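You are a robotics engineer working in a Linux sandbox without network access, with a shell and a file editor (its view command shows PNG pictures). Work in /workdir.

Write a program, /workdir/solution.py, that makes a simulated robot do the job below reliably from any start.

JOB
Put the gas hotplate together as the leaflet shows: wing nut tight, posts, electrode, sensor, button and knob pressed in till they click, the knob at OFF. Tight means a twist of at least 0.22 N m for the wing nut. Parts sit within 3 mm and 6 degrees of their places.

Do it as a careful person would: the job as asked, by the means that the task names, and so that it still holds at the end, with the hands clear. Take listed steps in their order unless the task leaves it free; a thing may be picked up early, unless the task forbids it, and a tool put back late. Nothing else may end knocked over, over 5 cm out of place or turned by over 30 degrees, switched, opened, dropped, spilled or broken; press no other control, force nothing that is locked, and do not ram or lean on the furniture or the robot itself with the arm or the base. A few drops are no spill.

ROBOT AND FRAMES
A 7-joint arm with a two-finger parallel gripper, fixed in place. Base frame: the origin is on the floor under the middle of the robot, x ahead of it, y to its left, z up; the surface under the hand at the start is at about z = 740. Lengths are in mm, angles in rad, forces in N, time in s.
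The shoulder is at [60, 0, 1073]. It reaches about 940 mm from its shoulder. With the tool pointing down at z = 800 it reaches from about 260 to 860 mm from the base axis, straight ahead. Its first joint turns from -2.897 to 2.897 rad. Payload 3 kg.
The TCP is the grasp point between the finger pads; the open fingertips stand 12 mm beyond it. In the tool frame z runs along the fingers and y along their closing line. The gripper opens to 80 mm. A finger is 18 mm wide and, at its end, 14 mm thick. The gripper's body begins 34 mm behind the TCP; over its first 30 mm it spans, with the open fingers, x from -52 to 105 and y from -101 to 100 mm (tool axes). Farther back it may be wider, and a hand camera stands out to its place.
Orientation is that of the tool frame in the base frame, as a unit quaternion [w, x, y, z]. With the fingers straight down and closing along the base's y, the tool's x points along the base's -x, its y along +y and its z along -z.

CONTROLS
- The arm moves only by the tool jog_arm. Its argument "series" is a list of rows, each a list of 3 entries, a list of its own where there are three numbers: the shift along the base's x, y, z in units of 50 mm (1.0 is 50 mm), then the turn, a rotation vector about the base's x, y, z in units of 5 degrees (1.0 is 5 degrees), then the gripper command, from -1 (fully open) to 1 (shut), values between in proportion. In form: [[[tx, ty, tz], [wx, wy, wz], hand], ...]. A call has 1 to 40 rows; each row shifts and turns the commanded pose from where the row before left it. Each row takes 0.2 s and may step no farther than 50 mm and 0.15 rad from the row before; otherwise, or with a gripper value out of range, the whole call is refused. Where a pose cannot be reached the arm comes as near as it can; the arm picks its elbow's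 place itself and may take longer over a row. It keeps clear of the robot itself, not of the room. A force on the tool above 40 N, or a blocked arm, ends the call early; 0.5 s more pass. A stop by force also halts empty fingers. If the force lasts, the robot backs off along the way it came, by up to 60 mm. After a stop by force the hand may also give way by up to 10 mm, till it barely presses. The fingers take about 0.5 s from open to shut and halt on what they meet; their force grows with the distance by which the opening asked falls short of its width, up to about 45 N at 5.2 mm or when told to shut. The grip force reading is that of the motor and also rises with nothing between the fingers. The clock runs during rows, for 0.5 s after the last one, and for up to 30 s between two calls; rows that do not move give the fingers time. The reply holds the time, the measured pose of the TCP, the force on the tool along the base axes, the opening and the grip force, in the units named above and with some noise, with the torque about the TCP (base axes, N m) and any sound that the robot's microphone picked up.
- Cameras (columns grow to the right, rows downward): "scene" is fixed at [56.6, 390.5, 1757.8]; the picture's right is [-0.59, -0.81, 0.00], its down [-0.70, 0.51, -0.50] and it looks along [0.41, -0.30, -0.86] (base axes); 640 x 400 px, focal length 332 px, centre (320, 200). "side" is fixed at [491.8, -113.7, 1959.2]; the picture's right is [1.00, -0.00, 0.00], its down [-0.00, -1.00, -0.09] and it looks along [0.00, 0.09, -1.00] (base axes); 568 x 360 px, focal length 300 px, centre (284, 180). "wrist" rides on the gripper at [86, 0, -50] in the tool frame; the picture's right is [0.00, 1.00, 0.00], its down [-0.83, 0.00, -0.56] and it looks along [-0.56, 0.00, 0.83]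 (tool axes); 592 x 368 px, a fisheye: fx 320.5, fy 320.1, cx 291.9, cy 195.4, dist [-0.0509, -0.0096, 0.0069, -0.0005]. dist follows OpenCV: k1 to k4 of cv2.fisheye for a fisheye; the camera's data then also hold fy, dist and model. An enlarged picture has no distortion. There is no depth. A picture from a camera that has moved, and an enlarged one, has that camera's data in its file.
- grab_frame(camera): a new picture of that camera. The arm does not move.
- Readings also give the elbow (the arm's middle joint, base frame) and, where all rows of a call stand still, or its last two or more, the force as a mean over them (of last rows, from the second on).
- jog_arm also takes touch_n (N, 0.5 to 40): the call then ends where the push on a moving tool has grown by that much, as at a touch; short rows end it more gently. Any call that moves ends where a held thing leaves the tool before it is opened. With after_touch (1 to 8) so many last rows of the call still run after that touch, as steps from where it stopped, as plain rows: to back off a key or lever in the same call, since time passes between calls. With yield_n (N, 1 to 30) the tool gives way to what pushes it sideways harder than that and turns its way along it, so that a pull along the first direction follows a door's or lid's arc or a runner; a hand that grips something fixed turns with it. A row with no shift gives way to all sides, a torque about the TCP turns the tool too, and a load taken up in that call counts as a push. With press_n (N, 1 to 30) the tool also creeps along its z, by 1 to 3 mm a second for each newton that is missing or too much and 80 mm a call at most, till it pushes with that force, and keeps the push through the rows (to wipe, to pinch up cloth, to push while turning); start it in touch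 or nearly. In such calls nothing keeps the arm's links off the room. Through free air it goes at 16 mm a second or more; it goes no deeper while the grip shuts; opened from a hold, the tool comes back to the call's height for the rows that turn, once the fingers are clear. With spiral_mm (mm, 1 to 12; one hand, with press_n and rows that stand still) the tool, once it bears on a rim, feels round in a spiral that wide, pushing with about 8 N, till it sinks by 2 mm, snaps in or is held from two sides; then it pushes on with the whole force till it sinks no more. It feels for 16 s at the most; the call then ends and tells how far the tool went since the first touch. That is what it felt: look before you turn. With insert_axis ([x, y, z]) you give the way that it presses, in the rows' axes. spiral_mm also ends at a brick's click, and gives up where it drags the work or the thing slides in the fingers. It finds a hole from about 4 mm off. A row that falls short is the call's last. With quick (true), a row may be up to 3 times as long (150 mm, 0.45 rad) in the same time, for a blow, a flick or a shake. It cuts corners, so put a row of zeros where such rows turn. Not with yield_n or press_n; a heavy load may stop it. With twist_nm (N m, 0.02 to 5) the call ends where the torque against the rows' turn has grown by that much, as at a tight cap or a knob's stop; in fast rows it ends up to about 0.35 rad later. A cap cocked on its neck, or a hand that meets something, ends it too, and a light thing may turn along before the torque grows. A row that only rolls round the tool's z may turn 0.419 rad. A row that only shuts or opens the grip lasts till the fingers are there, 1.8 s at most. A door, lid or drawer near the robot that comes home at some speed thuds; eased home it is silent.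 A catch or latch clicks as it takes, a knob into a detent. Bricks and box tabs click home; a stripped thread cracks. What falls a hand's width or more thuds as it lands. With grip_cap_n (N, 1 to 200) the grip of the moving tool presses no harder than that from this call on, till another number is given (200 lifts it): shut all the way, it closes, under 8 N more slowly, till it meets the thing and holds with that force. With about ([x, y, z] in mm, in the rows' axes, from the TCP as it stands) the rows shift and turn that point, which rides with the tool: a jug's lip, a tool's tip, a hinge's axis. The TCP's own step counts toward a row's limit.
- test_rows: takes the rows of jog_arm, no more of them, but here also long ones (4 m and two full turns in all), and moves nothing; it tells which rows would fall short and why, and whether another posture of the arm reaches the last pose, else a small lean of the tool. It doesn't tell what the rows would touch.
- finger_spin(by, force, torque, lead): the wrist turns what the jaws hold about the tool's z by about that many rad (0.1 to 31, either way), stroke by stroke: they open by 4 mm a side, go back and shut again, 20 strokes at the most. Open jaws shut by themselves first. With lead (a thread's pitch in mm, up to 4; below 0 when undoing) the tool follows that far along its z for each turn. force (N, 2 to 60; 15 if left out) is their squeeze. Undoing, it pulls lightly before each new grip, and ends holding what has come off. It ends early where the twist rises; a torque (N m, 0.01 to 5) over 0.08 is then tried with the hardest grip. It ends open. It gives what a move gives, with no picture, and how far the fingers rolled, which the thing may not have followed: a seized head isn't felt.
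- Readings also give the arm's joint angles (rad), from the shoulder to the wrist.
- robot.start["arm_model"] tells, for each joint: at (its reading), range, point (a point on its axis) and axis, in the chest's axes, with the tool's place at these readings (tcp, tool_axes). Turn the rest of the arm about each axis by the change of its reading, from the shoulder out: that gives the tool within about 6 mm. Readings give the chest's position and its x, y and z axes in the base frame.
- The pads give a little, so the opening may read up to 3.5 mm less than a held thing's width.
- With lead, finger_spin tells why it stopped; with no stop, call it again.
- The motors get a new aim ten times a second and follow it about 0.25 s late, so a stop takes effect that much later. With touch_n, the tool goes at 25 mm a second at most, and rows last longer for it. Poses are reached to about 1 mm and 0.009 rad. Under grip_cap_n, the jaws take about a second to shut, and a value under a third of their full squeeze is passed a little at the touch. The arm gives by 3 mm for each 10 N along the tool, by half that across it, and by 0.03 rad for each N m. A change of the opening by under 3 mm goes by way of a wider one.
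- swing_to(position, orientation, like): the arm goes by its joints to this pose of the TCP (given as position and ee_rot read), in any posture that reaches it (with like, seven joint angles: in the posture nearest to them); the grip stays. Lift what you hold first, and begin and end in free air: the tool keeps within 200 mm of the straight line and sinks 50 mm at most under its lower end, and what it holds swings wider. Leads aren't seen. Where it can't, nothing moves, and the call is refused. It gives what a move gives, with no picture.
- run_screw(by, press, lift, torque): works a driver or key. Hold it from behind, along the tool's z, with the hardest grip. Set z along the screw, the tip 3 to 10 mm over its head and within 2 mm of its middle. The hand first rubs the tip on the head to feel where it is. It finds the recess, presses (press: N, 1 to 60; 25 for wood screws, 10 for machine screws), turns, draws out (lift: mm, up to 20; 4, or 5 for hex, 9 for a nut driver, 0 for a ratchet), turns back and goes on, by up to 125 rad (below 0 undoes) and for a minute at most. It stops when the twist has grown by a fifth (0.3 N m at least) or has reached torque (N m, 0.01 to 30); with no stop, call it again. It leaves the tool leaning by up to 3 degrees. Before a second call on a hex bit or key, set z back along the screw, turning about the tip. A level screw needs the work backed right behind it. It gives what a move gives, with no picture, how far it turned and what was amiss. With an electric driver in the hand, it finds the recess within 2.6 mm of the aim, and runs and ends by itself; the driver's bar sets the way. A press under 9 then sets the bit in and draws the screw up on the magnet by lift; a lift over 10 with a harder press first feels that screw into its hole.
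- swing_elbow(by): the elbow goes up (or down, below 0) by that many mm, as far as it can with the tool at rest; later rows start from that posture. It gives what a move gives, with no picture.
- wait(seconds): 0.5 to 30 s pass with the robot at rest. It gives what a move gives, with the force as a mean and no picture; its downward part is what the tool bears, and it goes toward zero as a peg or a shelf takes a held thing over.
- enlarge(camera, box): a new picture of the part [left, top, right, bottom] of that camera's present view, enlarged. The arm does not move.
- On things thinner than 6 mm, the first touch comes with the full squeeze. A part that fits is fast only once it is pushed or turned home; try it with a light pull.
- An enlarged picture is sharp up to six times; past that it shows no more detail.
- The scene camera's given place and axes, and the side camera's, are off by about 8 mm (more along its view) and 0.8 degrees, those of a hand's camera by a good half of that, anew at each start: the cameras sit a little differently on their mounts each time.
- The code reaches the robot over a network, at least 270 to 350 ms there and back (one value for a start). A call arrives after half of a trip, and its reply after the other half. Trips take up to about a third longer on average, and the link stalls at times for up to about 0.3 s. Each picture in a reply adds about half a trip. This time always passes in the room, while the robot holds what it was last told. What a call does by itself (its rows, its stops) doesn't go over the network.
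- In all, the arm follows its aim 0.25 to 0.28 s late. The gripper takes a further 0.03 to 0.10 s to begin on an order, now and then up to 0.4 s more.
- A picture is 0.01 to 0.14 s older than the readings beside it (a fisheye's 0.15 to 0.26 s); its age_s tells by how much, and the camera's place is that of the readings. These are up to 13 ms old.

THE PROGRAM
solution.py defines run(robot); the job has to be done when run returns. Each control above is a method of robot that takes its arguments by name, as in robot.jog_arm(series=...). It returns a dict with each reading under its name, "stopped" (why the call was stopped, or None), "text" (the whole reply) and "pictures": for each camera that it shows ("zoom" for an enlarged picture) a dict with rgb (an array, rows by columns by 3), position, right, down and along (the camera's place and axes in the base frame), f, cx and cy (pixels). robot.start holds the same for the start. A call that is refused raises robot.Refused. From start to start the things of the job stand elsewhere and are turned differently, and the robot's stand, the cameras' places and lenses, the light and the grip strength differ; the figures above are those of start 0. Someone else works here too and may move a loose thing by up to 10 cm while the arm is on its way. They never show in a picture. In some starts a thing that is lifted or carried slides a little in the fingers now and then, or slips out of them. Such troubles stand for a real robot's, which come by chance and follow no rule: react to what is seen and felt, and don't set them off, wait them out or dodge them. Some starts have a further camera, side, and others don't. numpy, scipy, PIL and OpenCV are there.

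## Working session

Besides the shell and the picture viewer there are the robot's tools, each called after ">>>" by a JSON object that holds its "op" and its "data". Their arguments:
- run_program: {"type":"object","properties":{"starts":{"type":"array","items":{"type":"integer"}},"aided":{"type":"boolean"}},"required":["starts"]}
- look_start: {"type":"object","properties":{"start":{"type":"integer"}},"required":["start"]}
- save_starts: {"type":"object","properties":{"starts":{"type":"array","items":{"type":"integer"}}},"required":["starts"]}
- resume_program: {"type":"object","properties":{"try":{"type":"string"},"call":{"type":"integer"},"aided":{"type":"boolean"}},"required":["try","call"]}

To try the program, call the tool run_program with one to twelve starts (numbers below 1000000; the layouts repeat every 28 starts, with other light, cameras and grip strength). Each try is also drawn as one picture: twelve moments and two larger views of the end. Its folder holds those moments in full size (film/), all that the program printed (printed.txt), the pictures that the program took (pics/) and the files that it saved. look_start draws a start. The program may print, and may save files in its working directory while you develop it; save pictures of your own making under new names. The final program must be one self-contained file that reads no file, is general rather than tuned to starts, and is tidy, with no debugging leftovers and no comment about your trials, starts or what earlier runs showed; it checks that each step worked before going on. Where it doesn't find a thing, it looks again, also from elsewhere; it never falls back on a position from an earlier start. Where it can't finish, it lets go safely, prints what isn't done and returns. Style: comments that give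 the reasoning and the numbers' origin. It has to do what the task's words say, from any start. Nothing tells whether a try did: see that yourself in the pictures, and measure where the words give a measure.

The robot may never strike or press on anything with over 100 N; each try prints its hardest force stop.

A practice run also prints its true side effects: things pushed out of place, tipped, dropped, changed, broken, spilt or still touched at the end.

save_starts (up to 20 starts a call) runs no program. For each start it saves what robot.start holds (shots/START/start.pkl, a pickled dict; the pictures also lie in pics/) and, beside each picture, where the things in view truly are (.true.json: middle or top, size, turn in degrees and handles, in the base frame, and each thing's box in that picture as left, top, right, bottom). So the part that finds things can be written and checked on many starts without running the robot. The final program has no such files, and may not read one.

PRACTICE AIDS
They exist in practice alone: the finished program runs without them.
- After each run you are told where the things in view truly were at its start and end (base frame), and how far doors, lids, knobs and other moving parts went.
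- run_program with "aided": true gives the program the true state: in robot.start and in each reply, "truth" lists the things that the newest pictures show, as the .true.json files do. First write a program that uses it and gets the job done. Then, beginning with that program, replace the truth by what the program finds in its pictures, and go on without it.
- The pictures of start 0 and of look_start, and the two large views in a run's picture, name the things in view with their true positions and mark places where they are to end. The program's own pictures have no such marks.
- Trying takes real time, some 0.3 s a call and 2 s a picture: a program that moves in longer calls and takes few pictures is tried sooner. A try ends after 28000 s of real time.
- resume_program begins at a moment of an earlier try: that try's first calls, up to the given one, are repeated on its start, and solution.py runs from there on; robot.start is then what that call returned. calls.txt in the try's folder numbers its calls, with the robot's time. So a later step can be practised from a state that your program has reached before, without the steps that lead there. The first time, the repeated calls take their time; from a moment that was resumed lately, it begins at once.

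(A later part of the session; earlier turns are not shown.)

```bash
cd /workdir; cat dev/src/70_scene.py
```

```text
# ---------------------------------------------------------------- where everything is

class Part:
    def __init__(self, kind, pose):
        self.kind, self.pose = kind, pose
        self.fitted = False  # it is in its place on the hotplate
        self.flat = False  # an arm that is known to lie level
        self.doubted = False

    @property
    def centre(self):
        return carry(self.pose, self.kind.middle)


LOOSE = ((LEAFLET, 1), (PLATE, 1), (RACK, 1), (TRAY, 1), (HUB, 1), (COVER, 1), (KNOB, 1), (BUTTON, 1), (NUT, 1),
         (ARM, 6))
TABLE_HALF = np.array([360.0, 618.0])
FOUND = 0.3  # parts score 0.4 to 0.9 where they are, other things less than 0.2


class Scene:
    """Finds the things on the table and keeps track of them."""

    def __init__(self, hand, eye):
        self.hand, self.eye = hand, eye
        self.drum = self.table = None
        self.parts = []
        self.room = HeightMap()

    def all(self, kind):
        return [part for part in self.parts if part.kind is kind]

    def one(self, kind):
        """The next loose part of a kind; the table is searched again if none is known."""
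        for _ in range(3):
            loose = [part for part in self.all(kind) if not part.fitted]
            if loose:
                return loose[0]
            self.survey()
        raise Trouble(f"no {kind.name} is to be seen")

    def map(self, but=None, floor=TABLE):
        world = HeightMap()
        np.maximum(self.room.heights, floor, out=world.heights)
        world.add(carry(self.drum, DRUM_SOLID))
        for part in self.parts:
            if part is not but:
                world.add(carry(part.pose, part.kind.solid))
        return world

    def from_above(self, target):
        """Sides to look from: straight above, else ever more from the robot's side."""
        home = np.degrees(np.arctan2(-target[1], -target[0]))
        return [(home, 0), (home, 12), (home + 60, 20), (home - 60, 20), (home, 25), (home + 180, 15), (home, 40)]

    def wide_view(self, world, x, y, height):
        target = carry(self.drum, (x, y, 0))
        self.eye.aim(world, target + 100 * Z, height - 100, self.from_above(target),
                     yaw_of(self.drum) + np.array([0, -20, 20, -45, 45]))
        return self.eye.picture()

    def find_drum(self):
        """Finds the drum from high up, then the table's edges and the leaflet, the only tall thing."""
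        unknown = HeightMap()
        unknown.heights[:] = TABLE + 260
        for x, y in ((560, 0), (480, -350), (480, 350), (650, 0)):
            self.eye.aim(unknown, (x, y, TABLE + 300), 340, [(180, 0), (180, 15)], [0])
            self.drum = spot_drum(self.eye.picture())
            if self.drum is not None:
                break
        else:
            raise Trouble("the drum is not to be seen")
        views = []
        for y in (350, -150):
            target = carry(self.drum, (-60, y, 320))
            self.eye.aim(unknown, target, 280, self.from_above(target), [yaw_of(self.drum)])
            views.append(self.eye.picture())
        self.find_table(views)
        self.parts += self.search(LEAFLET, views, 1, reach=600)

    def find_table(self, views):
        """Past the table's far and left edges are walls, past the right one a bench."""
        edge = rectangle(-TABLE_HALF[0], TABLE_HALF[0], -TABLE_HALF[1], TABLE_HALF[1], 0, 80)
        guesses = [self.drum @ move(x, y) for x in (20, 120) for y in (-60, 60, 180)]
        self.table, support = max((fit(views, lambda eye: edge, guess, (80, 80, 0.01, 0.01, 0.01, 4),
                                       (20, 14, 9, 6, 4, 2.5), WARM) for guess in guesses), key=lambda f: f[1])
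        self.dbg_table = support
        if support < 0.25:
            raise Trouble("the table's edges are not to be seen")
        x, y, _ = np.moveaxis(carry(inverse(self.table), self.room.places()), -1, 0)
        self.room.heights[y < -TABLE_HALF[1] - 170] = TABLE + 150
        self.room.heights[(x > TABLE_HALF[0] + 10) | (y > TABLE_HALF[1] + 10)] = TABLE + 2000

    def calibrate(self):
        """Five views of the drum from all round tell both its place and how the camera sits."""
        world, centre, views = self.map(floor=TABLE + 90), carry(self.drum, (-35, 0, 45)), []
        for yaw, tilt, distance in ((-90, 25, 260), (0, 0, 330), (0, 35, 250), (90, 25, 260), (160, 0, 250)):
            yaw += yaw_of(self.drum)
            self.eye.aim(world, centre + 50 * Z * (tilt == 0), distance - 50 * (tilt == 0), [(yaw + 180, tilt)],
                         yaw + np.array([0, -25, 25]), blind=True)
            views.append(self.eye.picture(centre, 190))
        self.drum, support, self.eye.mount = fit(views, drum_outline, self.drum, (20, 20, 0.3, 0.01, 0.01, 5),
                                                 (12, 9, 6, 4, 2.5, 1.5, 1, 1, 0.7), mount=self.eye.mount)
        if support < 0.5:
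            raise Trouble("the drum could not be measured")

    def screen(self, view, kind):
        """Blanks the tall things, which hide parts and have patterns that could pass for them."""
        for solid in DRUM_HULLS:
            view.hide(carry(self.drum, solid))
        for part in self.parts:
            if (part.kind is LEAFLET and kind is not LEAFLET) or (part.kind in PEGS and kind is ARM):
                view.hide(carry(part.pose, part.kind.solid[::37]))

    def clashes(self, part, others):
        """Is it off the table, or just another thing seen once more?"""
        if (np.abs(carry(inverse(self.table), part.centre)[:2]) > TABLE_HALF - 8).any():
            return True
        for other in others:
            x, y, _ = carry(inverse(other.pose), part.centre)
            if other.kind is TRAY and part.kind is ARM and abs(x) < 110 and abs(y) < 55:
                top = carry(inverse(other.pose) @ part.pose, np.outer(np.linspace(-45, 45, 10), X)) + 7 * Z
                rails = np.min([np.abs(top[:, 1] - low[1] - 5) for low, _ in RAILS], 0) < 7
                if np.mean(top[:, 2] < np.where(rails, 26, 14)) > 0.3:  # it would lie in the wood
                    return True
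            elif other.kind is ARM and part.kind is ARM:
                offset = carry(turn(Z, -yaw_of(other.pose)), part.centre - other.centre)
                if abs(offset[0]) < 60 and abs(offset[1]) < 9 and abs(other.pose[:3, 0] @ part.pose[:3, 0]) > 0.9:
                    return True
            elif other.kind is not ARM and other.kind.radius < 40 and np.hypot(x, y) < other.kind.radius + 4:
                return True
        return False

    def search(self, kind, views, wanted, centre=None, reach=270, but=None):
        """The parts of a kind that show best in these views, leaving out those already known."""
        known, found, guesses = [part for part in self.parts if part is not but], [], []
        for view in views:
            self.screen(view, kind)
            middle, window = (view.pose[:3, 3], reach) if centre is None else (centre, reach + kind.radius + 10)
            guesses += kind.guesses(view, middle, window, yaw_of(self.drum))
        guesses = [Part(kind, guess) for _, guess in sorted(guesses, key=lambda g: -g[0])
                   if centre is None or length(guess[:2, 3] - centre[:2]) < reach]
        for part in [guess for guess in guesses if not self.clashes(guess, known)][:14 * wanted]:
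            if any(score > 0.45 and length(part.centre - other.centre) < 20 for score, other in found):
                continue
            seeing = [view for view in views if view.colours(part.centre[None])[1][0]]
            seeing.sort(key=lambda view: length(view.pose[:2, 3] - part.centre[:2]))
            if seeing:
                part.pose, score = kind.refine(seeing[:3], part.pose)
                found.append((score, part))
        kept = []
        for score, part in sorted(found, key=lambda f: -f[0]):
            if score > FOUND and len(kept) < wanted and not self.clashes(part, known + kept):
                kept.append(part)
        return kept

    def survey(self):
        """Looks over the whole table, in two rows of five views, for all that is still loose."""
        world, views = self.map(floor=TABLE + 90), []
        rows = np.linspace(110 - TABLE_HALF[1], TABLE_HALF[1] - 240, 5)
        jitter = np.random.uniform(-25, 25, 2) * (len(self.parts) > 1)  # a second survey sees it from elsewhere
        for x, y in [(-230, y) for y in rows] + [(70, y) for y in rows[::-1]]:
            try:
                place = carry(inverse(self.drum) @ self.table, (x + jitter[0], y + jitter[1], 0))
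                views.append(self.wide_view(world, *place[:2], 360))
            except Trouble:
                continue
        self.take_stock(views)

    def take_stock(self, views):
        self.parts = [part for part in self.parts if part.fitted or part.kind is LEAFLET]
        for kind, count in LOOSE:
            if len(self.all(kind)) < count:
                self.parts += self.search(kind, views, count - len(self.all(kind)))
            for rack in self.all(RACK) if kind is RACK else []:
                for peg, x in RACK_PLACES:
                    guess = rack.pose @ move(x)
                    views.sort(key=lambda view: length(view.pose[:2, 3] - guess[:2, 3]))
                    if peg.refine(views[:2], guess)[1] > 0.1:
                        self.parts.append(Part(peg, guess))

    def close_views(self, part):
        """A view from above; for an arm, whose height is not known, one from each side."""
        world, centre, kind = self.map(but=part), part.centre, part.kind
        if kind is not ARM:
            self.eye.aim(world, centre, 170 + 1.1 * kind.radius, self.from_above(centre))
            return [self.eye.picture(centre, kind.radius + 35)]
        views, yaw = [], yaw_of(part.pose)
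        sides = [[(yaw + side + off, tilt) for off, tilt in ((0, 20), (45, 25), (-45, 25), (0, 6))]
                 + self.from_above(centre)[::-1] for side in (90, -90)]
        for choices in sides:
            taken = self.eye.aim(world, centre, 210, choices)
            sides[1][:] = [side for side in sides[1] if length(np.subtract(polar(side[1], side[0]),
                                                                           polar(taken[1], taken[0]))) > 18]
            views.append(self.eye.picture(centre, 80))
        return views

    def locate(self, kind, choose=None):
        """Measures a loose part from close by. If it has been moved, looks round it, then everywhere."""
        for attempt in range(5):
            part = self.one(kind) if choose is None else choose()
            views = self.close_views(part)
            found = self.search(kind, views, 1, part.centre, 20, but=part)
            if found:
                part.pose = found[0].pose
                if kind is ARM:
                    self.lay_flat(part, views)
                return part
            if attempt % 2 == 0:
                x, y, _ = carry(inverse(self.drum), part.centre)
                found = self.search(kind, [self.wide_view(self.map(), x, y, 330)], 1, part.centre, 130, but=part)
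            if found:
                part.pose = found[0].pose
            else:
                self.survey()
        raise Trouble(f"the {kind.name} cannot be made out")

    def still_there(self, part):
        """A last look from just above the grip, since someone may have moved the part meanwhile."""
        if part.doubted:  # it was measured again after such a look, and had not moved
            part.doubted = False
            return True
        view = self.eye.picture(part.centre, part.kind.radius + 25)
        if part.kind is not ARM:
            pose, support = fit([view], part.kind.outline, part.pose, tint=part.kind.tint)
        elif abs(part.pose[2, 0]) < 0.9:
            pose, support = ARM.fit_face([view], part.pose, (3, 1, 1, 0.01, 1, 1))
        else:
            return True
        part.doubted = support < 0.2 or length(carry(pose, part.kind.middle) - part.centre) > 3
        return not part.doubted

    def check_drum(self):
        """Looks down into the drum, follows it if it has shifted, and returns that view."""
        centre = carry(self.drum, (-25, 0, 60))
        self.eye.aim(self.map(), centre + 40 * Z, 250, self.from_above(centre))
        view = self.eye.picture(centre, 175)
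        drum, support = fit([view], drum_outline, self.drum, sigmas=(9, *FINE))
        shift, spin = difference(drum, self.drum)
        if support > 0.4 and (length(shift) > 1.2 or length(spin) > 0.6):
            for part in self.parts:
                if part.fitted:
                    part.pose = drum @ inverse(self.drum) @ part.pose
            self.drum = drum
        return view

    def check_plate(self, plate):
        """Measures the plate on the posts, and the drum by its panel; returns where the plate belongs."""
        centre = carry(self.drum, (-30, 0, 100))
        self.eye.aim(self.map(), centre + 40 * Z, 300, self.from_above(centre))
        view = self.eye.picture(centre, 215)
        pose, support = fit([view], PLATE.outline, plate.pose, sigmas=(12, 9, *FINE))
        if support < 0.4:
            plate.fitted = False
            raise Trouble("the plate does not lie on the posts")
        plate.pose, _ = fit([view], lambda eye: HANDLES, pose, (0.01, 0.01, 0.01, 0.01, 0.01, 5), tint=WARM)
        drum, support = fit([view], lambda eye: PANEL[PANEL[:, 0] < -160], self.drum, (9, 9, 0.01, 0.01, 0.01, 0.01))
        self.dbg_panel = drum, support
        return self.drum @ upright(0, 0, PLATE_SEAT, -90)

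    def lay_flat(self, part, views):
        """An arm on its side or back, with only level ground under it, lies flat on that."""
        roll, world = ARM.uppermost(part.pose), self.map(but=part)
        ground = world.under(carry(part.pose, ARM.solid[::7]))
        level = np.median(ground) + ARM.half_height(roll)
        part.flat = roll != 0 and np.ptp(ground) < 2 and abs(part.pose[2, 3] - level) < 5 and abs(part.pose[2, 0]) < 0.1
        if part.flat:
            guess = upright(*part.pose[:2, 3], level, yaw_of(part.pose)) @ turn(X, -roll)
            slack = (3, 3, 0.01, 0.01, 0.01, 3) if roll == 180 else (3, 0.01, 3, 0.01, 3, 0.01)
            part.pose = ARM.fit_face(views, guess, slack)[0]
```

```bash
cd /workdir; cat dev/src/80_moves.py
```

```text
# ---------------------------------------------------------------- picking up and putting down

# A grip is the tool's pose on the part. It is taken at pose, in the posture start, and brings the part to
# target, in the posture end.
Transfer = namedtuple("Transfer", "cost grip pose start target end opening askew", defaults=(80, False))


SLIDE = 5.5  # how far a part may slide down between the pads and still be held


def tip_depth(lean):
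    """How far the lowest corner of a leaning finger lies below the TCP."""
    return 12 * np.cos(np.radians(lean)) + 9 * abs(np.sin(np.radians(lean)))


def grips_from_above(height, yaws=range(0, 360, 15), leans=(0,)):
    """Tool poses in a part's frame, each with a cost; a lean gains reach but is second best."""
    return [(move(z=height + tip_depth(lean) - 12) @ pointing_down(yaw, lean), abs(lean) / 6)
            for lean in leans for yaw in yaws]


def any_way_round(pose, step=15):
    return np.array([pose @ turn(Z, yaw) for yaw in range(0, 360, step)])


class Mover:
    """Carries parts from where they lie to where they are wanted."""

    def __init__(self, hand, eye, scene):
        self.hand, self.eye, self.scene = hand, eye, scene
        self.held = self.grip = self.origin = None

    def obstacles(self, part):
        """The map without the part itself; only an arm's spigot can be in the hand's way."""
        world = self.scene.map(but=part)
        if part.kind is ARM:
            world.add(carry(part.pose, ARM.spigot))
        return world

    def plan(self, part, grips, width, targets, surcharge=0.0):
        """The easiest pair of a grip and a target, or None if the hand has no room for any."""
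        grips, costs = (np.array(column) for column in zip(*grips))
        world, poses = self.obstacles(part), part.pose @ grips
        starts, effort = self.hand.rate(world, poses, width + 9)
        best = self.pair(part, grips, poses, starts, costs + effort, width, targets, surcharge)[0]
        return best and best._replace(opening=self.room_to_open(world, best.pose, width))

    def pair(self, part, grips, poses, starts, costs, width, targets, surcharge):
        """Adds to each grip's cost that of its easiest target; returns the best transfer and its grip's index."""
        world, best, index = self.scene.map(but=part), None, None
        costs = costs + 0.2 * length(starts - self.hand.q)
        for k in np.argsort(costs)[:60]:
            if not costs[k] + np.min(surcharge) + 0.7 < (best.cost if best else np.inf):
                break
            ends, total = self.hand.rate(world, targets @ grips[k], width + 9)
            total += costs[k] + surcharge + 0.15 * length(ends - starts[k])
            j = total.argmin()
            if total[j] < (best.cost if best else np.inf):
                best, index = Transfer(total[j], grips[k], poses[k], starts[k], targets[j], ends[j]), k
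        return best, index

    def plan_askew(self, arm, width, targets, surcharge):
        """For an arm that is hemmed in or far out: the fingers come down askew and off centre.

        Shutting then sweeps the bar to the middle and into line, from up to about 60 degrees off.
        Few such poses are free, so the best of many random ones are improved step by step.
        """
        roll, kin = ARM.uppermost(arm.pose), self.hand.kin
        bar, half = arm.pose @ turn(X, roll), ARM.half_height(roll)
        world, others = self.scene.map(), self.scene.map(but=arm)
        outline = carry(turn(X, -roll), ARM.solid[::40])

        def build(choices):
            place, skew, pitch, tip, offset, lift, opening, side = choices.T
            poses, grips = np.tile(np.eye(4), (2, len(choices), 1, 1))
            for stack, angles in ((poses, (skew + 180 * (side > 0), pitch, tip)),
                                  (grips, (180 * (side > 0), pitch, 0 * tip))):
                stack[:, :3, :3] = Rotation.from_euler("ZYX", np.stack(angles, 1), True).as_matrix() * [-1, 1, -1]
            slope = np.abs(poses[:, 2, 1])
            height = tip_depth(pitch) + slope * (opening / 2 + 14) + lift - half
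            poses[:, :3, 3] = grips[:, :3, 3] = np.stack([place, 0 * place, height], 1)
            poses[:, :2, 3] += (offset * (opening / 2 - 8))[:, None] * poses[:, :2, 1]
            bite = 2 * half - lift - slope * (opening / 2 + 20)  # how far the higher pad reaches down the bar
            touch = np.abs(place) + 9 / np.cos(np.radians(skew)) + 6 * np.abs(np.tan(np.radians(skew)))
            swept = carry(bar @ poses @ inverse(grips), outline + 3 * Z)
            cost = (np.abs(skew) / 25 + np.abs(offset) * opening / 30 + np.abs(tip) / 8 + np.abs(pitch) / 40
                    + np.maximum(8 - bite, 0) ** 2 / 4 + np.maximum(touch - 42, 0) ** 2 / 20
                    + 6 * (swept[..., 2] < others.under(swept)).mean(1))
            shutting = np.concatenate([finger_points(opening * share, TIP) for share in (0, 0.33, 0.66)], 1)
            cost += 20 * ~others.clears(carry(bar @ poses, shutting), 0, 0)
            return bar @ poses, turn(X, roll) @ grips, opening, cost

        def score(choices):
            poses, _, opening, cost = build(choices)
            fingers, palm = carry(poses, finger_points(opening)[:, ::2]), carry(poses, PALM[::2])
            for points, aside, above, toll in ((fingers, 2, 1, 10), (fingers, 4, 1, 2), (palm, 6, 3, 10), (palm, 10, 7, 3)):
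                lack = np.maximum(above - world.headroom(points, aside), 0)
                cost += toll * ((lack > 0) + lack / 50)
            spare = kin.spare_reach(poses)
            return cost + np.maximum(30 - spare, 0) ** 2 / 80 + 15 * (spare < 7)

        low, high = np.array([(-44, -66, -50, -10, -1, 1.5, 20, -1), (44, 66, 50, 10, 1, 7, 80, 1)])
        choices = np.random.uniform(low, high, (16, 1000, 8))
        choices = np.concatenate([batch[np.argsort(score(batch))[:8]] for batch in choices])
        for spread in np.geomspace(0.15, 0.02, 20):
            noise = np.random.normal(0, spread, (8, *choices.shape)) * (np.arange(8) > 0)[:, None, None]
            trials = np.clip(choices + noise * (high - low), low, high)
            scores = score(trials.reshape(-1, 8)).reshape(8, -1)
            choices = trials[scores.argmin(0), np.arange(len(choices))]
        poses, grips, openings, costs = build(choices)
        starts, effort = self.hand.rate(world, poses, openings)
        best, k = self.pair(arm, grips, poses, starts, np.where(costs < 20, costs + effort, np.inf),
                            width, targets, surcharge)
        self.debug = best and (choices[k], costs[k], effort[k], np.isfinite(effort).sum())
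        return best and best._replace(opening=openings[k], askew=True)

    @staticmethod
    def room_to_open(world, pose, width):
        """The widest of a few openings that crowds the fingers no more than the narrowest."""
        openings = np.minimum(width + np.array([26, 18, 13, 9]), 80)
        return openings[world.crowding(np.array([pose] * 4), openings).argmin()]

    def hover(self, world, pose, q, height):
        above = move(z=height) @ pose
        self.hand.travel(world, above, self.hand.kin.solve(above[None], q[None], 10, 0)[0][0])

    def grasp(self, part, transfer, width):
        """Comes down on a part and shuts; the width read shows whether it is between the pads."""
        hand, pose = self.hand, transfer.pose
        hand.set_opening(transfer.opening)
        self.hover(self.scene.map(), pose, transfer.start, 55)
        if not self.scene.still_there(part):
            raise Trouble(f"the {part.kind.name} has been moved")
        if not hand.go(pose, step=6, touch_n=5):
            raise Trouble(f"the fingers met something at the {part.kind.name}")
        # Shutting centres the part between the pads and squares it to them; the rest of the offset stays.
        shift, spin = difference(inverse(pose) @ hand.pose, np.eye(4))
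        self.grip = transfer.grip @ move(shift[0], 0, shift[2]) @ turn(Y, spin[1])
        if transfer.askew:  # a gentle pinch shoves nothing aside; the full squeeze comes above the drum's rim
            hand.set_opening(0, grip_cap_n=6)
            hand.rise(90 if hand.width > width - 2 else 0, step=6)
        hand.set_opening(0, grip_cap_n=200)
        if abs(hand.width - width) > 2:
            hand.go(pose, step=6, touch_n=3)
            hand.set_opening(transfer.opening)
            raise Trouble(f"the fingers missed the {part.kind.name}")
        self.held, self.origin = part, (pose, transfer.start)
        hand.load, hand.held_width = carry(inverse(self.grip), part.kind.solid[::23]), hand.width
        self.scene.parts.remove(part)

    def fetch(self, part, transfer, width, height):
        """Picks a part up and holds it this high over its target; returns the tool's pose at the target."""
        if transfer is None:
            raise Trouble(f"the hand has no room to take the {part.kind.name}")
        self.grasp(part, transfer, width)
        if not transfer.askew:
            self.hand.reach(move(z=25) @ self.hand.aim, step=5)
        goal = transfer.target @ self.grip
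        # The part may have slid down in the fingers, so the last 25 mm go by touch.
        self.hover(self.scene.map(), goal, transfer.end, height + 25)
        self.lower(move(z=height) @ goal, 3, beyond=0, step=5)
        return goal

    def lower(self, goal, force, beyond=3, step=2):
        """Goes down till the force has grown by that much; returns how far above goal that was."""
        self.hand.go(move(z=-beyond) @ goal, step=step, touch_n=force)
        return self.hand.pose[2, 3] - goal[2, 3]

    def feel_for_hole(self, goal, force):
        """Lets the robot search in a spiral with what bears on a rim; returns the height left."""
        self.hand.go(self.hand.aim, settle=6, press_n=force, spiral_mm=5, insert_axis=[0, 0, -1])
        return self.hand.pose[2, 3] - goal[2, 3]

    def insert(self, goal, forces):
        """Lowers a part that may rub in its hole, or miss it by a little; True if it is home.

        A part that has slid down in the fingers is home that much sooner, and firm there.
        """
        before = np.inf
        for force in forces:
            gap = self.lower(goal, force)
            if gap < 1.2 or (gap < SLIDE and before - gap < 0.6):
                return True
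            before = gap
        return gap < SLIDE or self.feel_for_hole(goal, forces[-1]) < SLIDE

    def feel_height(self, top, force=2):
        """Touches a level surface with the shut fingertips; returns how far above that pose it lies."""
        hand, world = self.hand, self.scene.map()
        grips, costs = (np.array(column) for column in zip(*grips_from_above(12, leans=(0, 20, -20))))
        q, effort = hand.rate(world, move(z=3) @ top @ grips, 0)
        k = (costs + effort + 0.5 * length(q - hand.q)).argmin()
        hand.set_opening(0)
        self.hover(world, top @ grips[k], q[k], 16)
        gap = self.lower(top @ grips[k], force, beyond=4 + force, step=1.5)
        hand.rise(force + 2, step=1.5)
        hand.rise(25, step=12)
        return gap

    def let_go(self, pose, width, fitted=False):
        """Opens, rises clear and notes that the part now lies at this pose."""
        part, hand = self.held, self.hand
        part.pose, part.fitted, self.held = pose, fitted, None
        hand.release(self.room_to_open(self.scene.map(), hand.pose, width))
        self.scene.parts.append(part)
        hand.rise(55, step=12)

    def recover(self):
        """After trouble: puts back what is held, and brings the hand clear."""
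        hand = self.hand
        if self.held is not None and hand.load is not None:
            pose, q = self.origin
            hand.rise(25, step=8)
            self.hover(self.scene.map(), pose, q, 25)
            self.lower(pose, 3, step=4)
            self.let_go(pose @ inverse(self.grip), hand.width)
        else:
            self.held = None
            hand.release(max(hand.opening, min(hand.width + 10, 80)))
            hand.rise(50, step=12)
```

```bash
cd /workdir; cat dev/src/85_steps.py dev/src/90_run.py; cat dev/dbg.py dev/late.py dev/f.sh dev/sub.py
```

```text
# ---------------------------------------------------------------- the leaflet's steps

# How each pressed part is held: the TCP's height on it and the width read. Then how far it is raised
# from its place at the start to its seat, and how far above that it first meets its socket or stem.
Fit = namedtuple("Fit", "height width raised entry leans")
PEG_LEANS = (0, 10, -10, 20, -20, 30, -30)
PRESSED = {ELECTRODE: Fit(46, 12.0, 19.8, 15, PEG_LEANS), SENSOR: Fit(43, 10.8, 19.8, 15, PEG_LEANS),
           POST: Fit(75, 15.6, 14.0, 13, PEG_LEANS), BUTTON: Fit(17, 18.0, 60.3, 13, PEG_LEANS),
           KNOB: Fit(19, 30.0, 60.2, 13, PEG_LEANS)}
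HANDLE_WIDTH = 22.0
ARM_WIDTHS = {0: 12.8, 90: 12.0, 180: 12.8, 270: 12.0}  # as read between the pads, by the face that is up


def arm_grips(roll, leans, places):
    """Grips from the side of one face, leaning along the bar; the fingertips stop short of the far face."""
    return [(turn(X, roll) @ move(place, 0, tip_depth(lean) - ARM.half_height(roll) + short)
             @ pointing_down(yaw, lean), abs(lean) / 30 + abs(place) / 40 + (short - 2) / 2)
            for short in (2, 5) for place in places for yaw in (0, 180) for lean in leans]


class Assembly:
    def __init__(self, robot):
        self.hand = Hand(robot)
        self.eye = Eye(self.hand)
        self.scene = Scene(self.hand, self.eye)
        self.mover = Mover(self.hand, self.eye, self.scene)

    def look_round(self):
        self.scene.find_drum()
        self.scene.calibrate()
        self.scene.survey()

    def fit_hub(self):
        """The hub's hexagon has its corners between the holes; the holes must face the saddles."""
        mover, hub = self.mover, self.scene.locate(HUB)
        # The palm would meet the stud, so the hub is held by its top and drops the last 3 mm.
        targets = any_way_round(self.scene.drum @ upright(0, 0, 22 + 3, 30), 60)
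        transfer = mover.plan(hub, grips_from_above(31), 58.3, move(z=4) @ targets)
        goal = move(z=-4) @ mover.fetch(hub, transfer, 58.3, 66)
        # The hexagon is 10 mm high.
        if mover.lower(goal, 4, beyond=0, step=3) > 3 and mover.lower(goal, 8, beyond=0) > 3:
            if mover.feel_for_hole(goal, 6) > 3:
                raise Trouble("the hub does not go onto the hexagon")
        mover.let_go(move(z=-7) @ transfer.target, 58.3, fitted=True)

    def free_seats(self):
        seats = [self.scene.drum @ turn(Z, bearing) @ move(63.5, 0, 56.5) for bearing in ARM_BEARINGS]
        taken = [arm.centre for arm in self.scene.all(ARM) if arm.fitted]
        return np.array([seat for seat in seats if all(length(seat[:3, 3] - centre) > 20 for centre in taken)])

    def next_arm(self):
        """One that is on the plate, which has to be free for the others; else the nearest."""
        self.scene.one(ARM)
        return min((arm for arm in self.scene.all(ARM) if not arm.fitted),
                   key=lambda arm: (not self.on_plate(arm), length(arm.centre[:2])))

    def fit_arm(self):
        """Brings one arm to a seat, by way of the plate where it has to be turned over.

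        Level fingers cannot roll a bar that lies on the table. So it is taken with the hand leaning
        along it, stood on its end on the plate, and taken again from the side of its ports.
        """
        arm = self.scene.locate(ARM, self.next_arm)
        for _ in range(4):
            purpose, transfer, width = self.plan_arm(arm)
            if purpose == "seat":
                return self.seat_arm(arm, transfer, width)
            goal = self.mover.fetch(arm, transfer, width, 12)
            gap = self.mover.lower(goal, 1.5, beyond=8, step=1.5)
            if purpose == "stand" and abs(gap) > 6:
                raise Trouble("the arm met the plate at the wrong height")
            self.mover.let_go(transfer.target, width + 14)
            if purpose == "bed":
                arm = self.scene.locate(ARM, self.next_arm)
        raise Trouble("the arm cannot be brought to its seat")

    def plan_arm(self, arm):
        """The next move of an arm: to a seat, onto its end, or just to the plate, where there is room."""
        plan, roll = self.mover.plan, ARM.uppermost(arm.pose)
        if abs(arm.pose[2, 0]) > 0.9:
            roll, grips = 0, self.standing_grips(arm.pose)
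        else:
            grips = arm_grips(roll, (0, 12, -12, 24, -24, 35, -35, 45, -45), range(-22 if roll else -33, 34, 11))
        width, options = ARM_WIDTHS[roll], []

        def best():
            return min((option for option in options if option[1]), key=lambda o: o[1].cost, default=(None, None))

        def wanting(cost):
            return best()[1] is None or best()[1].cost > cost

        if roll == 0:
            options.append(("seat", plan(arm, grips, width, self.free_seats())))
        elif arm.flat:
            options.append(("stand", plan(arm, grips, width, *self.stands(arm))))
        # One more move is worth about as much as working near a joint's end or close to other things.
        if wanting(6) and not (self.on_plate(arm) and arm.flat and best()[1]):
            options.append(("bed", plan(arm, grips, width, self.beds(roll), 5)))
        if wanting(10) and not self.on_plate(arm):
            options.append(("bed", self.mover.plan_askew(arm, width, self.beds(roll), 6)))
        return *best(), width

    def on_plate(self, arm):
        return length(arm.centre - self.scene.one(PLATE).centre) < 130

    def beds(self, roll):
        """An arm lying on the plate; ports up, it rests on its spigot and its far end."""
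        rest = move(z=11.5) @ turn(Y, 6.6) if roll == 0 else move(z=ARM.half_height(roll)) @ turn(X, -roll)
        plate = self.scene.one(PLATE).pose
        return any_way_round(plate @ move(z=PLATE_TOP), 20) @ rest

    @staticmethod
    def standing_grips(pose):
        """Grips on the upper half of a standing arm, from the side of its ports and a little above."""
        up = np.sign(pose[2, 0])
        grips = arm_grips(0, (-15, 15, -25, 25, -40, 40), (16 * up,))
        return [(grip, cost) for grip, cost in grips[:len(grips) // 2] if (pose @ grip)[2, 2] < 0]

    def stands(self, arm):
        """An arm on either end on the plate, each with the cost of taking it from there to a seat."""
        world, plate = self.scene.map(but=arm), self.scene.one(PLATE)
        spot = upright(*plate.pose[:2, 3], TABLE + PLATE_TOP + 49, yaw_of(self.scene.drum)) @ move(-40)
        stands, costs = [], []
        for end in (90, -90):
            poses = any_way_round(spot) @ turn(Y, end)
            best = np.inf
            for grip, cost in self.standing_grips(poses[0]):
                # With no seat for this grip, the arm can still be laid down and taken once more.
                onward = min(self.hand.rate(world, self.free_seats() @ grip, 22)[1].min(), 4)
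                best = np.minimum(best, self.hand.rate(world, poses @ grip, 22)[1] + cost + onward)
            stands += list(poses[np.isfinite(best)])
            costs += list(best[np.isfinite(best)])
        if not stands:
            raise Trouble("there is no room to stand an arm on the plate")
        return np.array(stands), np.array(costs)

    def seat_arm(self, arm, transfer, width):
        mover = self.mover
        goal = mover.fetch(arm, transfer, width, 40)  # high enough to clear the stud, should it have slid
        if not mover.insert(goal, (4, 7, 10)):
            raise Trouble("the spigot does not go into the hub")
        mover.let_go(transfer.target, width, fitted=True)
        pose, support = ARM.fit_ports([self.scene.check_drum()], arm.pose)
        shift, spin = difference(pose, arm.pose)
        if support < 0.4 or length(shift) > 2.5 or length(spin) > 5:
            arm.fitted = False
            raise Trouble("the arm does not lie in its seat")

    def fit_cover(self):
        mover, cover = self.mover, self.scene.locate(COVER)
        transfer = mover.plan(cover, grips_from_above(15), 57.3, any_way_round(self.scene.drum @ move(z=62.5)))
        goal = mover.fetch(cover, transfer, 57.3, 30)
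        if not mover.insert(goal, (4, 7, 10)):
            raise Trouble("the cover does not go down on the arms")
        mover.let_go(transfer.target, 57.3, fitted=True)

    def fit_nut(self):
        """The nut is held by its body, set on the stud and spun down until it turns too hard."""
        mover, hand, nut = self.mover, self.hand, self.scene.locate(NUT)
        targets = any_way_round(self.scene.drum @ move(z=73.5))
        transfer = mover.plan(nut, grips_from_above(14, (0, 180)), 16.6, targets)
        goal = mover.fetch(nut, transfer, 16.6, 22)
        # The thread takes hold 9 mm above the cover; higher up, the nut stands on the stud's tip.
        gap = mover.lower(goal, 3, beyond=-6, step=1.5)
        if not 6.5 < gap < 12 + SLIDE:
            raise Trouble("the wing nut does not meet the stud")
        hand.load = None
        for _ in range(8):
            reply = hand.note(hand.robot.finger_spin(by=25, force=20, torque=0.35, lead=1.25))
            hand.aim, hand.opening = hand.pose, hand.width
            if "too hard" in reply["text"]:
                break
        travel = gap - (hand.pose[2, 3] - goal[2, 3])
        self.dbg_nut = travel
        mover.let_go(transfer.target, 30, fitted=True)
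        if "too hard" not in reply["text"] or travel < 6.5:
            raise Trouble("the wing nut is not tight on the cover")

    def press_in(self, kind, place):
        """Presses a part into its socket or onto its stem, a little harder each time, till it clicks."""
        mover, hand, how = self.mover, self.hand, PRESSED[kind]
        part = self.scene.locate(kind)
        seat = self.scene.drum @ move(*place, how.raised)
        # The knob's pointer runs along its x, and OFF is printed on the side away from the drum.
        targets = (seat @ turn(Z, 180))[None] if kind is KNOB else any_way_round(seat)
        transfer = mover.plan(part, grips_from_above(how.height, leans=how.leans), how.width, targets)
        goal = mover.fetch(part, transfer, how.width, how.entry + 6)
        hand.snapped = False
        for force in (5, 8, 10):
            gap = mover.lower(goal, force, beyond=2 + force / 3, step=1.5)
            if gap > SLIDE + 2 and not hand.snapped:
                gap = mover.feel_for_hole(goal, force)
                goal = move(*(hand.pose - goal)[:2, 3]) @ goal
            if hand.snapped:
                break
        if not hand.snapped and gap > SLIDE + 2:
            raise Trouble(f"the {kind.name} does not go in")
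        mover.let_go(transfer.target, how.width, fitted=True)
        # Held fingers add friction; a press from above does not.
        for force in (10, 14, 20):
            if not hand.snapped:
                mover.feel_height(transfer.target @ move(z=kind.solid[:, 2].max()), force)
        if not hand.snapped:
            raise Trouble(f"the {kind.name} does not click")
        self.scene.check_drum()

    def plate_path(self, plate):
        """Poses of the plate from the table to the posts, with its +x handle in the hand; and step sizes.

        It weighs 10 N, and the pads hold only a quarter of the moment that it has about a handle. So it
        goes like a wheelbarrow: tipped up on the other handle, drawn to the nearest post, levered over
        that, and slid on till the ring on its underside can drop round all three posts.
        """
        frame = self.scene.drum @ turn(Z, -90)

        def tipped(pose, tilt):
            pose = pose @ move(-203, 0, 11) @ turn(Y, -tilt) @ move(203, 0, -11)
            feet = carry(pose, [(-133, 0, 0), (-203, 0, 11)])[:, 2] - (0, 5)  # the ring, the handle's rounded end
            return move(z=TABLE - feet.min()) @ pose

        def on_post(tilt, contact):
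            return frame @ move(-107, 0, 100) @ turn(Y, -tilt) @ move(-contact, 0, -6)

        # At 14 degrees the handle is above the drum's rim; from then on the underside stays 25 mm over the post.
        path = [(tipped(plate, tilt), 10) for tilt in (0, 5, 14)]
        for share, tilt, place in ((0.4, 21, -275), (0.9, 28, -150), (1, 36, -85)):
            shift, spin = difference(frame @ move(place), plate)
            aside = (1 - share) * (shift @ frame[:3, 1])
            path.append((tipped(frame @ move(place, -aside) @ turn(Z, (share - 1) * spin[2]), tilt), 12))
        # At 36 degrees the underside clears the drum's rim and meets the post 34 mm behind its middle.
        path += [(on_post(36, -34.5), 6)] + [(on_post(tilt, -30), 6) for tilt in (30, 23, 16, 9)]
        return path + [(on_post(9, -107), 5), (on_post(4, -107), 2), (on_post(0, -107), 2)]

    def take_plate(self, plate, path):
        """Grips the +x handle in the way that lets the arm follow the whole path most easily."""
        hand, world = self.hand, self.scene.map()
        grips = np.array([move(place) @ grip for place in (180, 192)
                          for grip, _ in grips_from_above(14, (0, 180), range(-30, 31, 10))])
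        starts, costs = hand.rate(world, plate.pose @ grips, 34)
        q, worst = starts, np.zeros(len(grips))
        for pose in path:
            q, solved = hand.kin.solve(pose @ grips, q, 20, 0.1)
            worst = np.maximum(worst, np.where(solved, hand.kin.strain(q), np.inf))
        k = (costs + worst + (grips[:, 0, 3] - 180) / 12).argmin()
        self.dbg_plate = costs, worst
        if np.isinf(costs[k] + worst[k]):
            raise Trouble("the hand has no room to take the plate")
        pose = plate.pose @ grips[k]
        opening = self.mover.room_to_open(world, pose, HANDLE_WIDTH + 3)
        self.mover.grasp(plate, Transfer(0, grips[k], pose, starts[k], None, None, opening), HANDLE_WIDTH)

    def fit_plate(self):
        scene, hand, mover = self.scene, self.hand, self.mover
        if not any(plate.fitted for plate in scene.all(PLATE)):
            plate = scene.locate(PLATE)
            if plate.pose[:3, 0] @ scene.drum[:3, 1] > 0:
                plate.pose = plate.pose @ turn(Z, 180)
            path = self.plate_path(plate.pose)
            self.take_plate(plate, [pose for pose, _ in path])
            for done, (pose, step) in enumerate(path):
                if not hand.go(pose @ mover.grip, step=step):
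                    hand.go(*(pose @ mover.grip for pose, _ in path[done::-1]), step=8)
                    mover.let_go(path[0][0], HANDLE_WIDTH)
                    raise Trouble("the plate was stopped on its way")
                self.watch_plate()
            mover.let_go(path[-1][0], HANDLE_WIDTH, fitted=True)
        self.centre_plate(scene.all(PLATE)[0])

    def centre_plate(self, plate):
        """The ring leaves some play, and may have come down on a post: looks, corrects, and feels."""
        scene, mover = self.scene, self.mover
        for _ in range(4):
            seat = scene.check_plate(plate)
            shift, spin = difference(seat, plate.pose)
            if length(shift[:2]) < 1.8 and abs(spin[2]) < 3:
                tops = [scene.drum @ move(*socket, PLATE_SEAT + PLATE_TOP) for socket in POST_SOCKETS]
                if all(abs(mover.feel_height(top)) < 2.5 for top in tops):
                    return
            self.take_plate(plate, [seat])
            self.hand.go(seat @ mover.grip, step=1, settle=2)
            mover.let_go(seat, HANDLE_WIDTH, fitted=True)
        raise Trouble("the plate does not settle on the posts")

    def watch_plate(self):
        pass
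def leaflet_steps(job):
    steps = [("survey", job.look_round), ("hub", job.fit_hub)]
    steps += [(f"burner arm {count}", job.fit_arm) for count in range(1, 7)]
    steps += [("cover", job.fit_cover), ("wing nut", job.fit_nut)]
    pressed = [(ELECTRODE, WHITE_SOCKET), (SENSOR, COPPER_SOCKET), *((POST, socket) for socket in POST_SOCKETS),
               (BUTTON, SPARK_STEM), (KNOB, VALVE_SHAFT)]
    steps += [(kind.name, partial(job.press_in, kind, place)) for kind, place in pressed]
    return steps + [("plate", job.fit_plate)]


def achieve(job, name, step):
    for _ in range(6):
        try:
            step()
            print(f"{name}: done")
            return True
        except Trouble as trouble:
            print(f"{name}: {trouble}")
            job.mover.recover()
    return False


def run(robot):
    job = Assembly(robot)
    steps = leaflet_steps(job)
    while steps and achieve(job, *steps[0]):
        del steps[0]
    job.hand.rise(100)
    if steps:
        print("Not done:", ", ".join(name for name, _ in steps))


# ---- dev instrumentation
import time as _time, traceback as _tb, pickle as _pk
np.set_printoptions(precision=1,suppress=True,linewidth=220)
_S=dict(calls=0,t=0,truth=[],aided=False,views=[])
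def _wrap(cls,name,after=None,before=None):
    old=getattr(cls,name)
    def new(self,*a,**k):
        if before: before(self,*a,**k)
        r=old(self,*a,**k)
        if after: after(self,r,*a,**k)
        return r
    setattr(cls,name,new)
def _p(*a): print('   [%d %.0fs]'%(_S['calls'],_S['t']),*a)
class _Robot:
    def __init__(s,r): s._r=r; s.start=r.start; s.Refused=r.Refused; _S['aided']='truth' in r.start
    def __getattr__(s,n):
        f=getattr(s._r,n)
        def g(**k):
            r=f(**k); _S['calls']+=1; _S['t']=r.get('time_s',_S['t'])
            _S['tq']=r.get('wrist_torque',_S.get('tq'))
            if 'truth' in r: _S['truth']=r['truth']
            for l in r['text'].split('\n'):
                if l.startswith('heard') : _p(l)
            if r['stopped'] and 'touch_n' not in k: _p(n,'STOPPED',r['stopped'])
            if n=='finger_spin' or 'spiral_mm' in k: _p(n,[l for l in r['text'].split('\n') if not l.startswith(('joint','elbow','chest','ee_rot','time'))])
            return r
        return g
_NAMES={'hub':'hub','cover':'cover','wing nut':'wing nut','button':'button','knob':'knob','post':'post','electrode':'electrode','sensor':'sensor','burner arm':'burner arm','plate':'crepe'}
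def _true(kind,pose):
    if not _S['aided'] or kind.name not in _NAMES: return ''
    c=carry(pose,(0,0,-5.5) if kind is ARM else (0,0,(kind.solid[:,2].min()*(kind in PEGS)+kind.solid[:,2].max())/2))
    T=[t for t in _S['truth'] if _NAMES[kind.name] in t['name']]
    if not T: return 'no truth'
    t=min(T,key=lambda t:length(np.array(t['centre'])-c))
    return 'true-est %s yaw %s/%.0f tilt %s/%.0f'%(np.array(t['centre'])-c,t['yaw'],yaw_of(pose),t['tilt'],tilt_of(pose))
def _loc(S,p): return carry(inverse(S.drum),p.centre).round()
_wrap(Scene,'calibrate',lambda s,r:_p('drum',s.drum[:3,3],'%.2f'%yaw_of(s.drum),'mount',s.eye.mount[:3,3],difference(s.eye.mount,np.eye(4))[1],'table',carry(inverse(s.drum),s.table[:3,3]),'%.2f'%s.dbg_table))
_wrap(Scene,'take_stock',lambda s,r,v:_p('stock',' '.join('%s%s'%(p.kind.name[-4:],_loc(s,p)[:2].astype(int)) for p in s.parts if not p.fitted)))
_wrap(Scene,'locate',lambda s,p,*a:_p('located',p.kind.name,_loc(s,p),('roll %d flat %s'%(ARM.uppermost(p.pose),p.flat)) if p.kind is ARM else '',_true(p.kind,p.pose)))
_wrap(Scene,'search',lambda s,r,k,v,w,c=None,reach=0,**kw:(c is not None and (not r or reach>50)) and _p('search',k.name,reach,len(r)))
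_wrap(Scene,'check_drum',lambda s,r:_p('drum',s.drum[:3,3],'%.2f'%yaw_of(s.drum)))
_wrap(Mover,'lower',lambda s,r,g,f,**k:(k.get('step')!=5 or r>1.5) and _p('lower %.1f N gap %.1f'%(f,r),s.hand.force,'w',s.hand.width))
def _g(s,part,T,w): _p('grasp',part.kind.name,'cost %.1f tilt %.0f open %.0f'%(T.cost,180-tilt_of(T.pose),T.opening),('askew',s.debug) if T.askew else '')
_wrap(Mover,'grasp',lambda s,r,*a:_p('held w',s.hand.width),_g)
def _f(s,goal,part,*a):
    if _S['aided']:
        s.hand.robot.grab_frame(camera='wrist'); _p('in hand',_true(part.kind,s.hand.pose@inverse(s.grip)),'w',s.hand.width)
_wrap(Mover,'fetch',_f)
_wrap(Assembly,'plan_arm',lambda s,r,a:_p('plan',r[0]))
_run=run
def run(robot):
    t0=_time.process_time()
    try: _run(_Robot(robot))
    except Exception: print(_tb.format_exc()[-1500:])
    import resource; _p('end cpu %.0f mem %d'%(_time.process_time()-t0,resource.getrusage(0).ru_maxrss/1000))
def _wp(s):
    r=s.hand.robot.grab_frame(camera='wrist'); f=s.hand.force
    if _S['aided']:
        r=s.hand.robot.grab_frame(camera='scene'); _p('plate',_true(PLATE,s.hand.pose@inverse(s.mover.grip)),f,_S.get('tq'),'w',s.hand.width,[(t['centre'],t['yaw'],t['tilt']) for t in r['truth'] if 'drum' in t['name']])
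Assembly.watch_plate=_wp
_wrap(Scene,'check_plate',lambda s,r,p:_p('check plate',difference(r,p.pose),'panel',difference(s.dbg_panel[0],s.drum)[0],s.dbg_panel[1],_true(PLATE,p.pose)))
_ach=achieve
def achieve(job,name,step):
    try: ok=_ach(job,name,step)
    except Exception:
        print(_tb.format_exc()[-900:]); ok=False
        job.mover.held=None; job.hand.release(60); job.hand.rise(60)
    if not ok: print('!!! GAVE UP',name)
    return ok or name not in ('survey','hub')

_wrap(Assembly,'fit_nut',lambda s,r:_p('travel %.1f'%s.dbg_nut))
_wrap(Mover,'feel_for_hole',lambda s,r,*a:_p('spiral gap %.1f'%r))
def _rec(s):
    if s.held is not None and s.hand.load is None:
        D=inverse(s.scene.drum); _p('DROP',s.held.kind.name,'hand',carry(D,s.hand.pose[:3,3]).round(),'from',carry(D,s.origin[0][:3,3]).round())
        if _S['aided']:
            T=[]
            for c in ('scene','wrist'):
                T+=[(tuple(carry(D,t['centre']).round()),t['tilt']) for t in s.hand.robot.grab_frame(camera=c)['truth'] if _NAMES[s.held.kind.name] in t['name']]
            known=[carry(D,p.centre) for p in s.scene.all(s.held.kind)]
            _p('  now',[(np.array(c),t) for c,t in set(T) if all(length((k-c)[:2])>10 for k in known)])
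_wrap(Mover,'recover',None,_rec)
import builtins as _b, collections as _c
_LOG=[]
def print(*a):
    _LOG.append(' '.join(str(x) for x in a)); open('log.txt','a').write(_LOG[-1]+'\n')
_run2=run
def run(robot):
    open('log.txt','w').close()
    _run2(robot)
    _b.print([l for l in _LOG if l.startswith(('!!!','Not done'))], 'drops',sum('DROP' in l for l in _LOG),'troubles',sum(not l.startswith((' ','!','T')) and not l.endswith('done') for l in _LOG),_LOG[-1])

_ls=leaflet_steps
def leaflet_steps(job): return [s for s in _ls(job) if not s[0].startswith(('burner','cover','wing'))]
#!/bin/bash
sed -E 's/true-est/d/; s/burner //g; s/located/loc/; s/ +/ /g; s/ [0-9]+s\]/]/; s/\[ /[/g; s/ tilt 0\/0//; s/flat //' $1/log.txt | grep -v "\] drum \[[^m]*$\|plan seat\|plan stand\|finger_spin \['\|jog_arm \['" | cut -c1-${2:-110}
def sub(f,*pairs):
    p='/workdir/dev/src/'+f; s=open(p).read()
    for a,b in pairs:
        if isinstance(a,tuple):
            i=s.index(a[0]); j=s.index(a[1],i) if a[1] else len(s); s=s[:i]+b+s[j:]
        else:
            assert s.count(a)==1,(f,a,s.count(a)); s=s.replace(a,b)
    open(p,'w').write(s)
```

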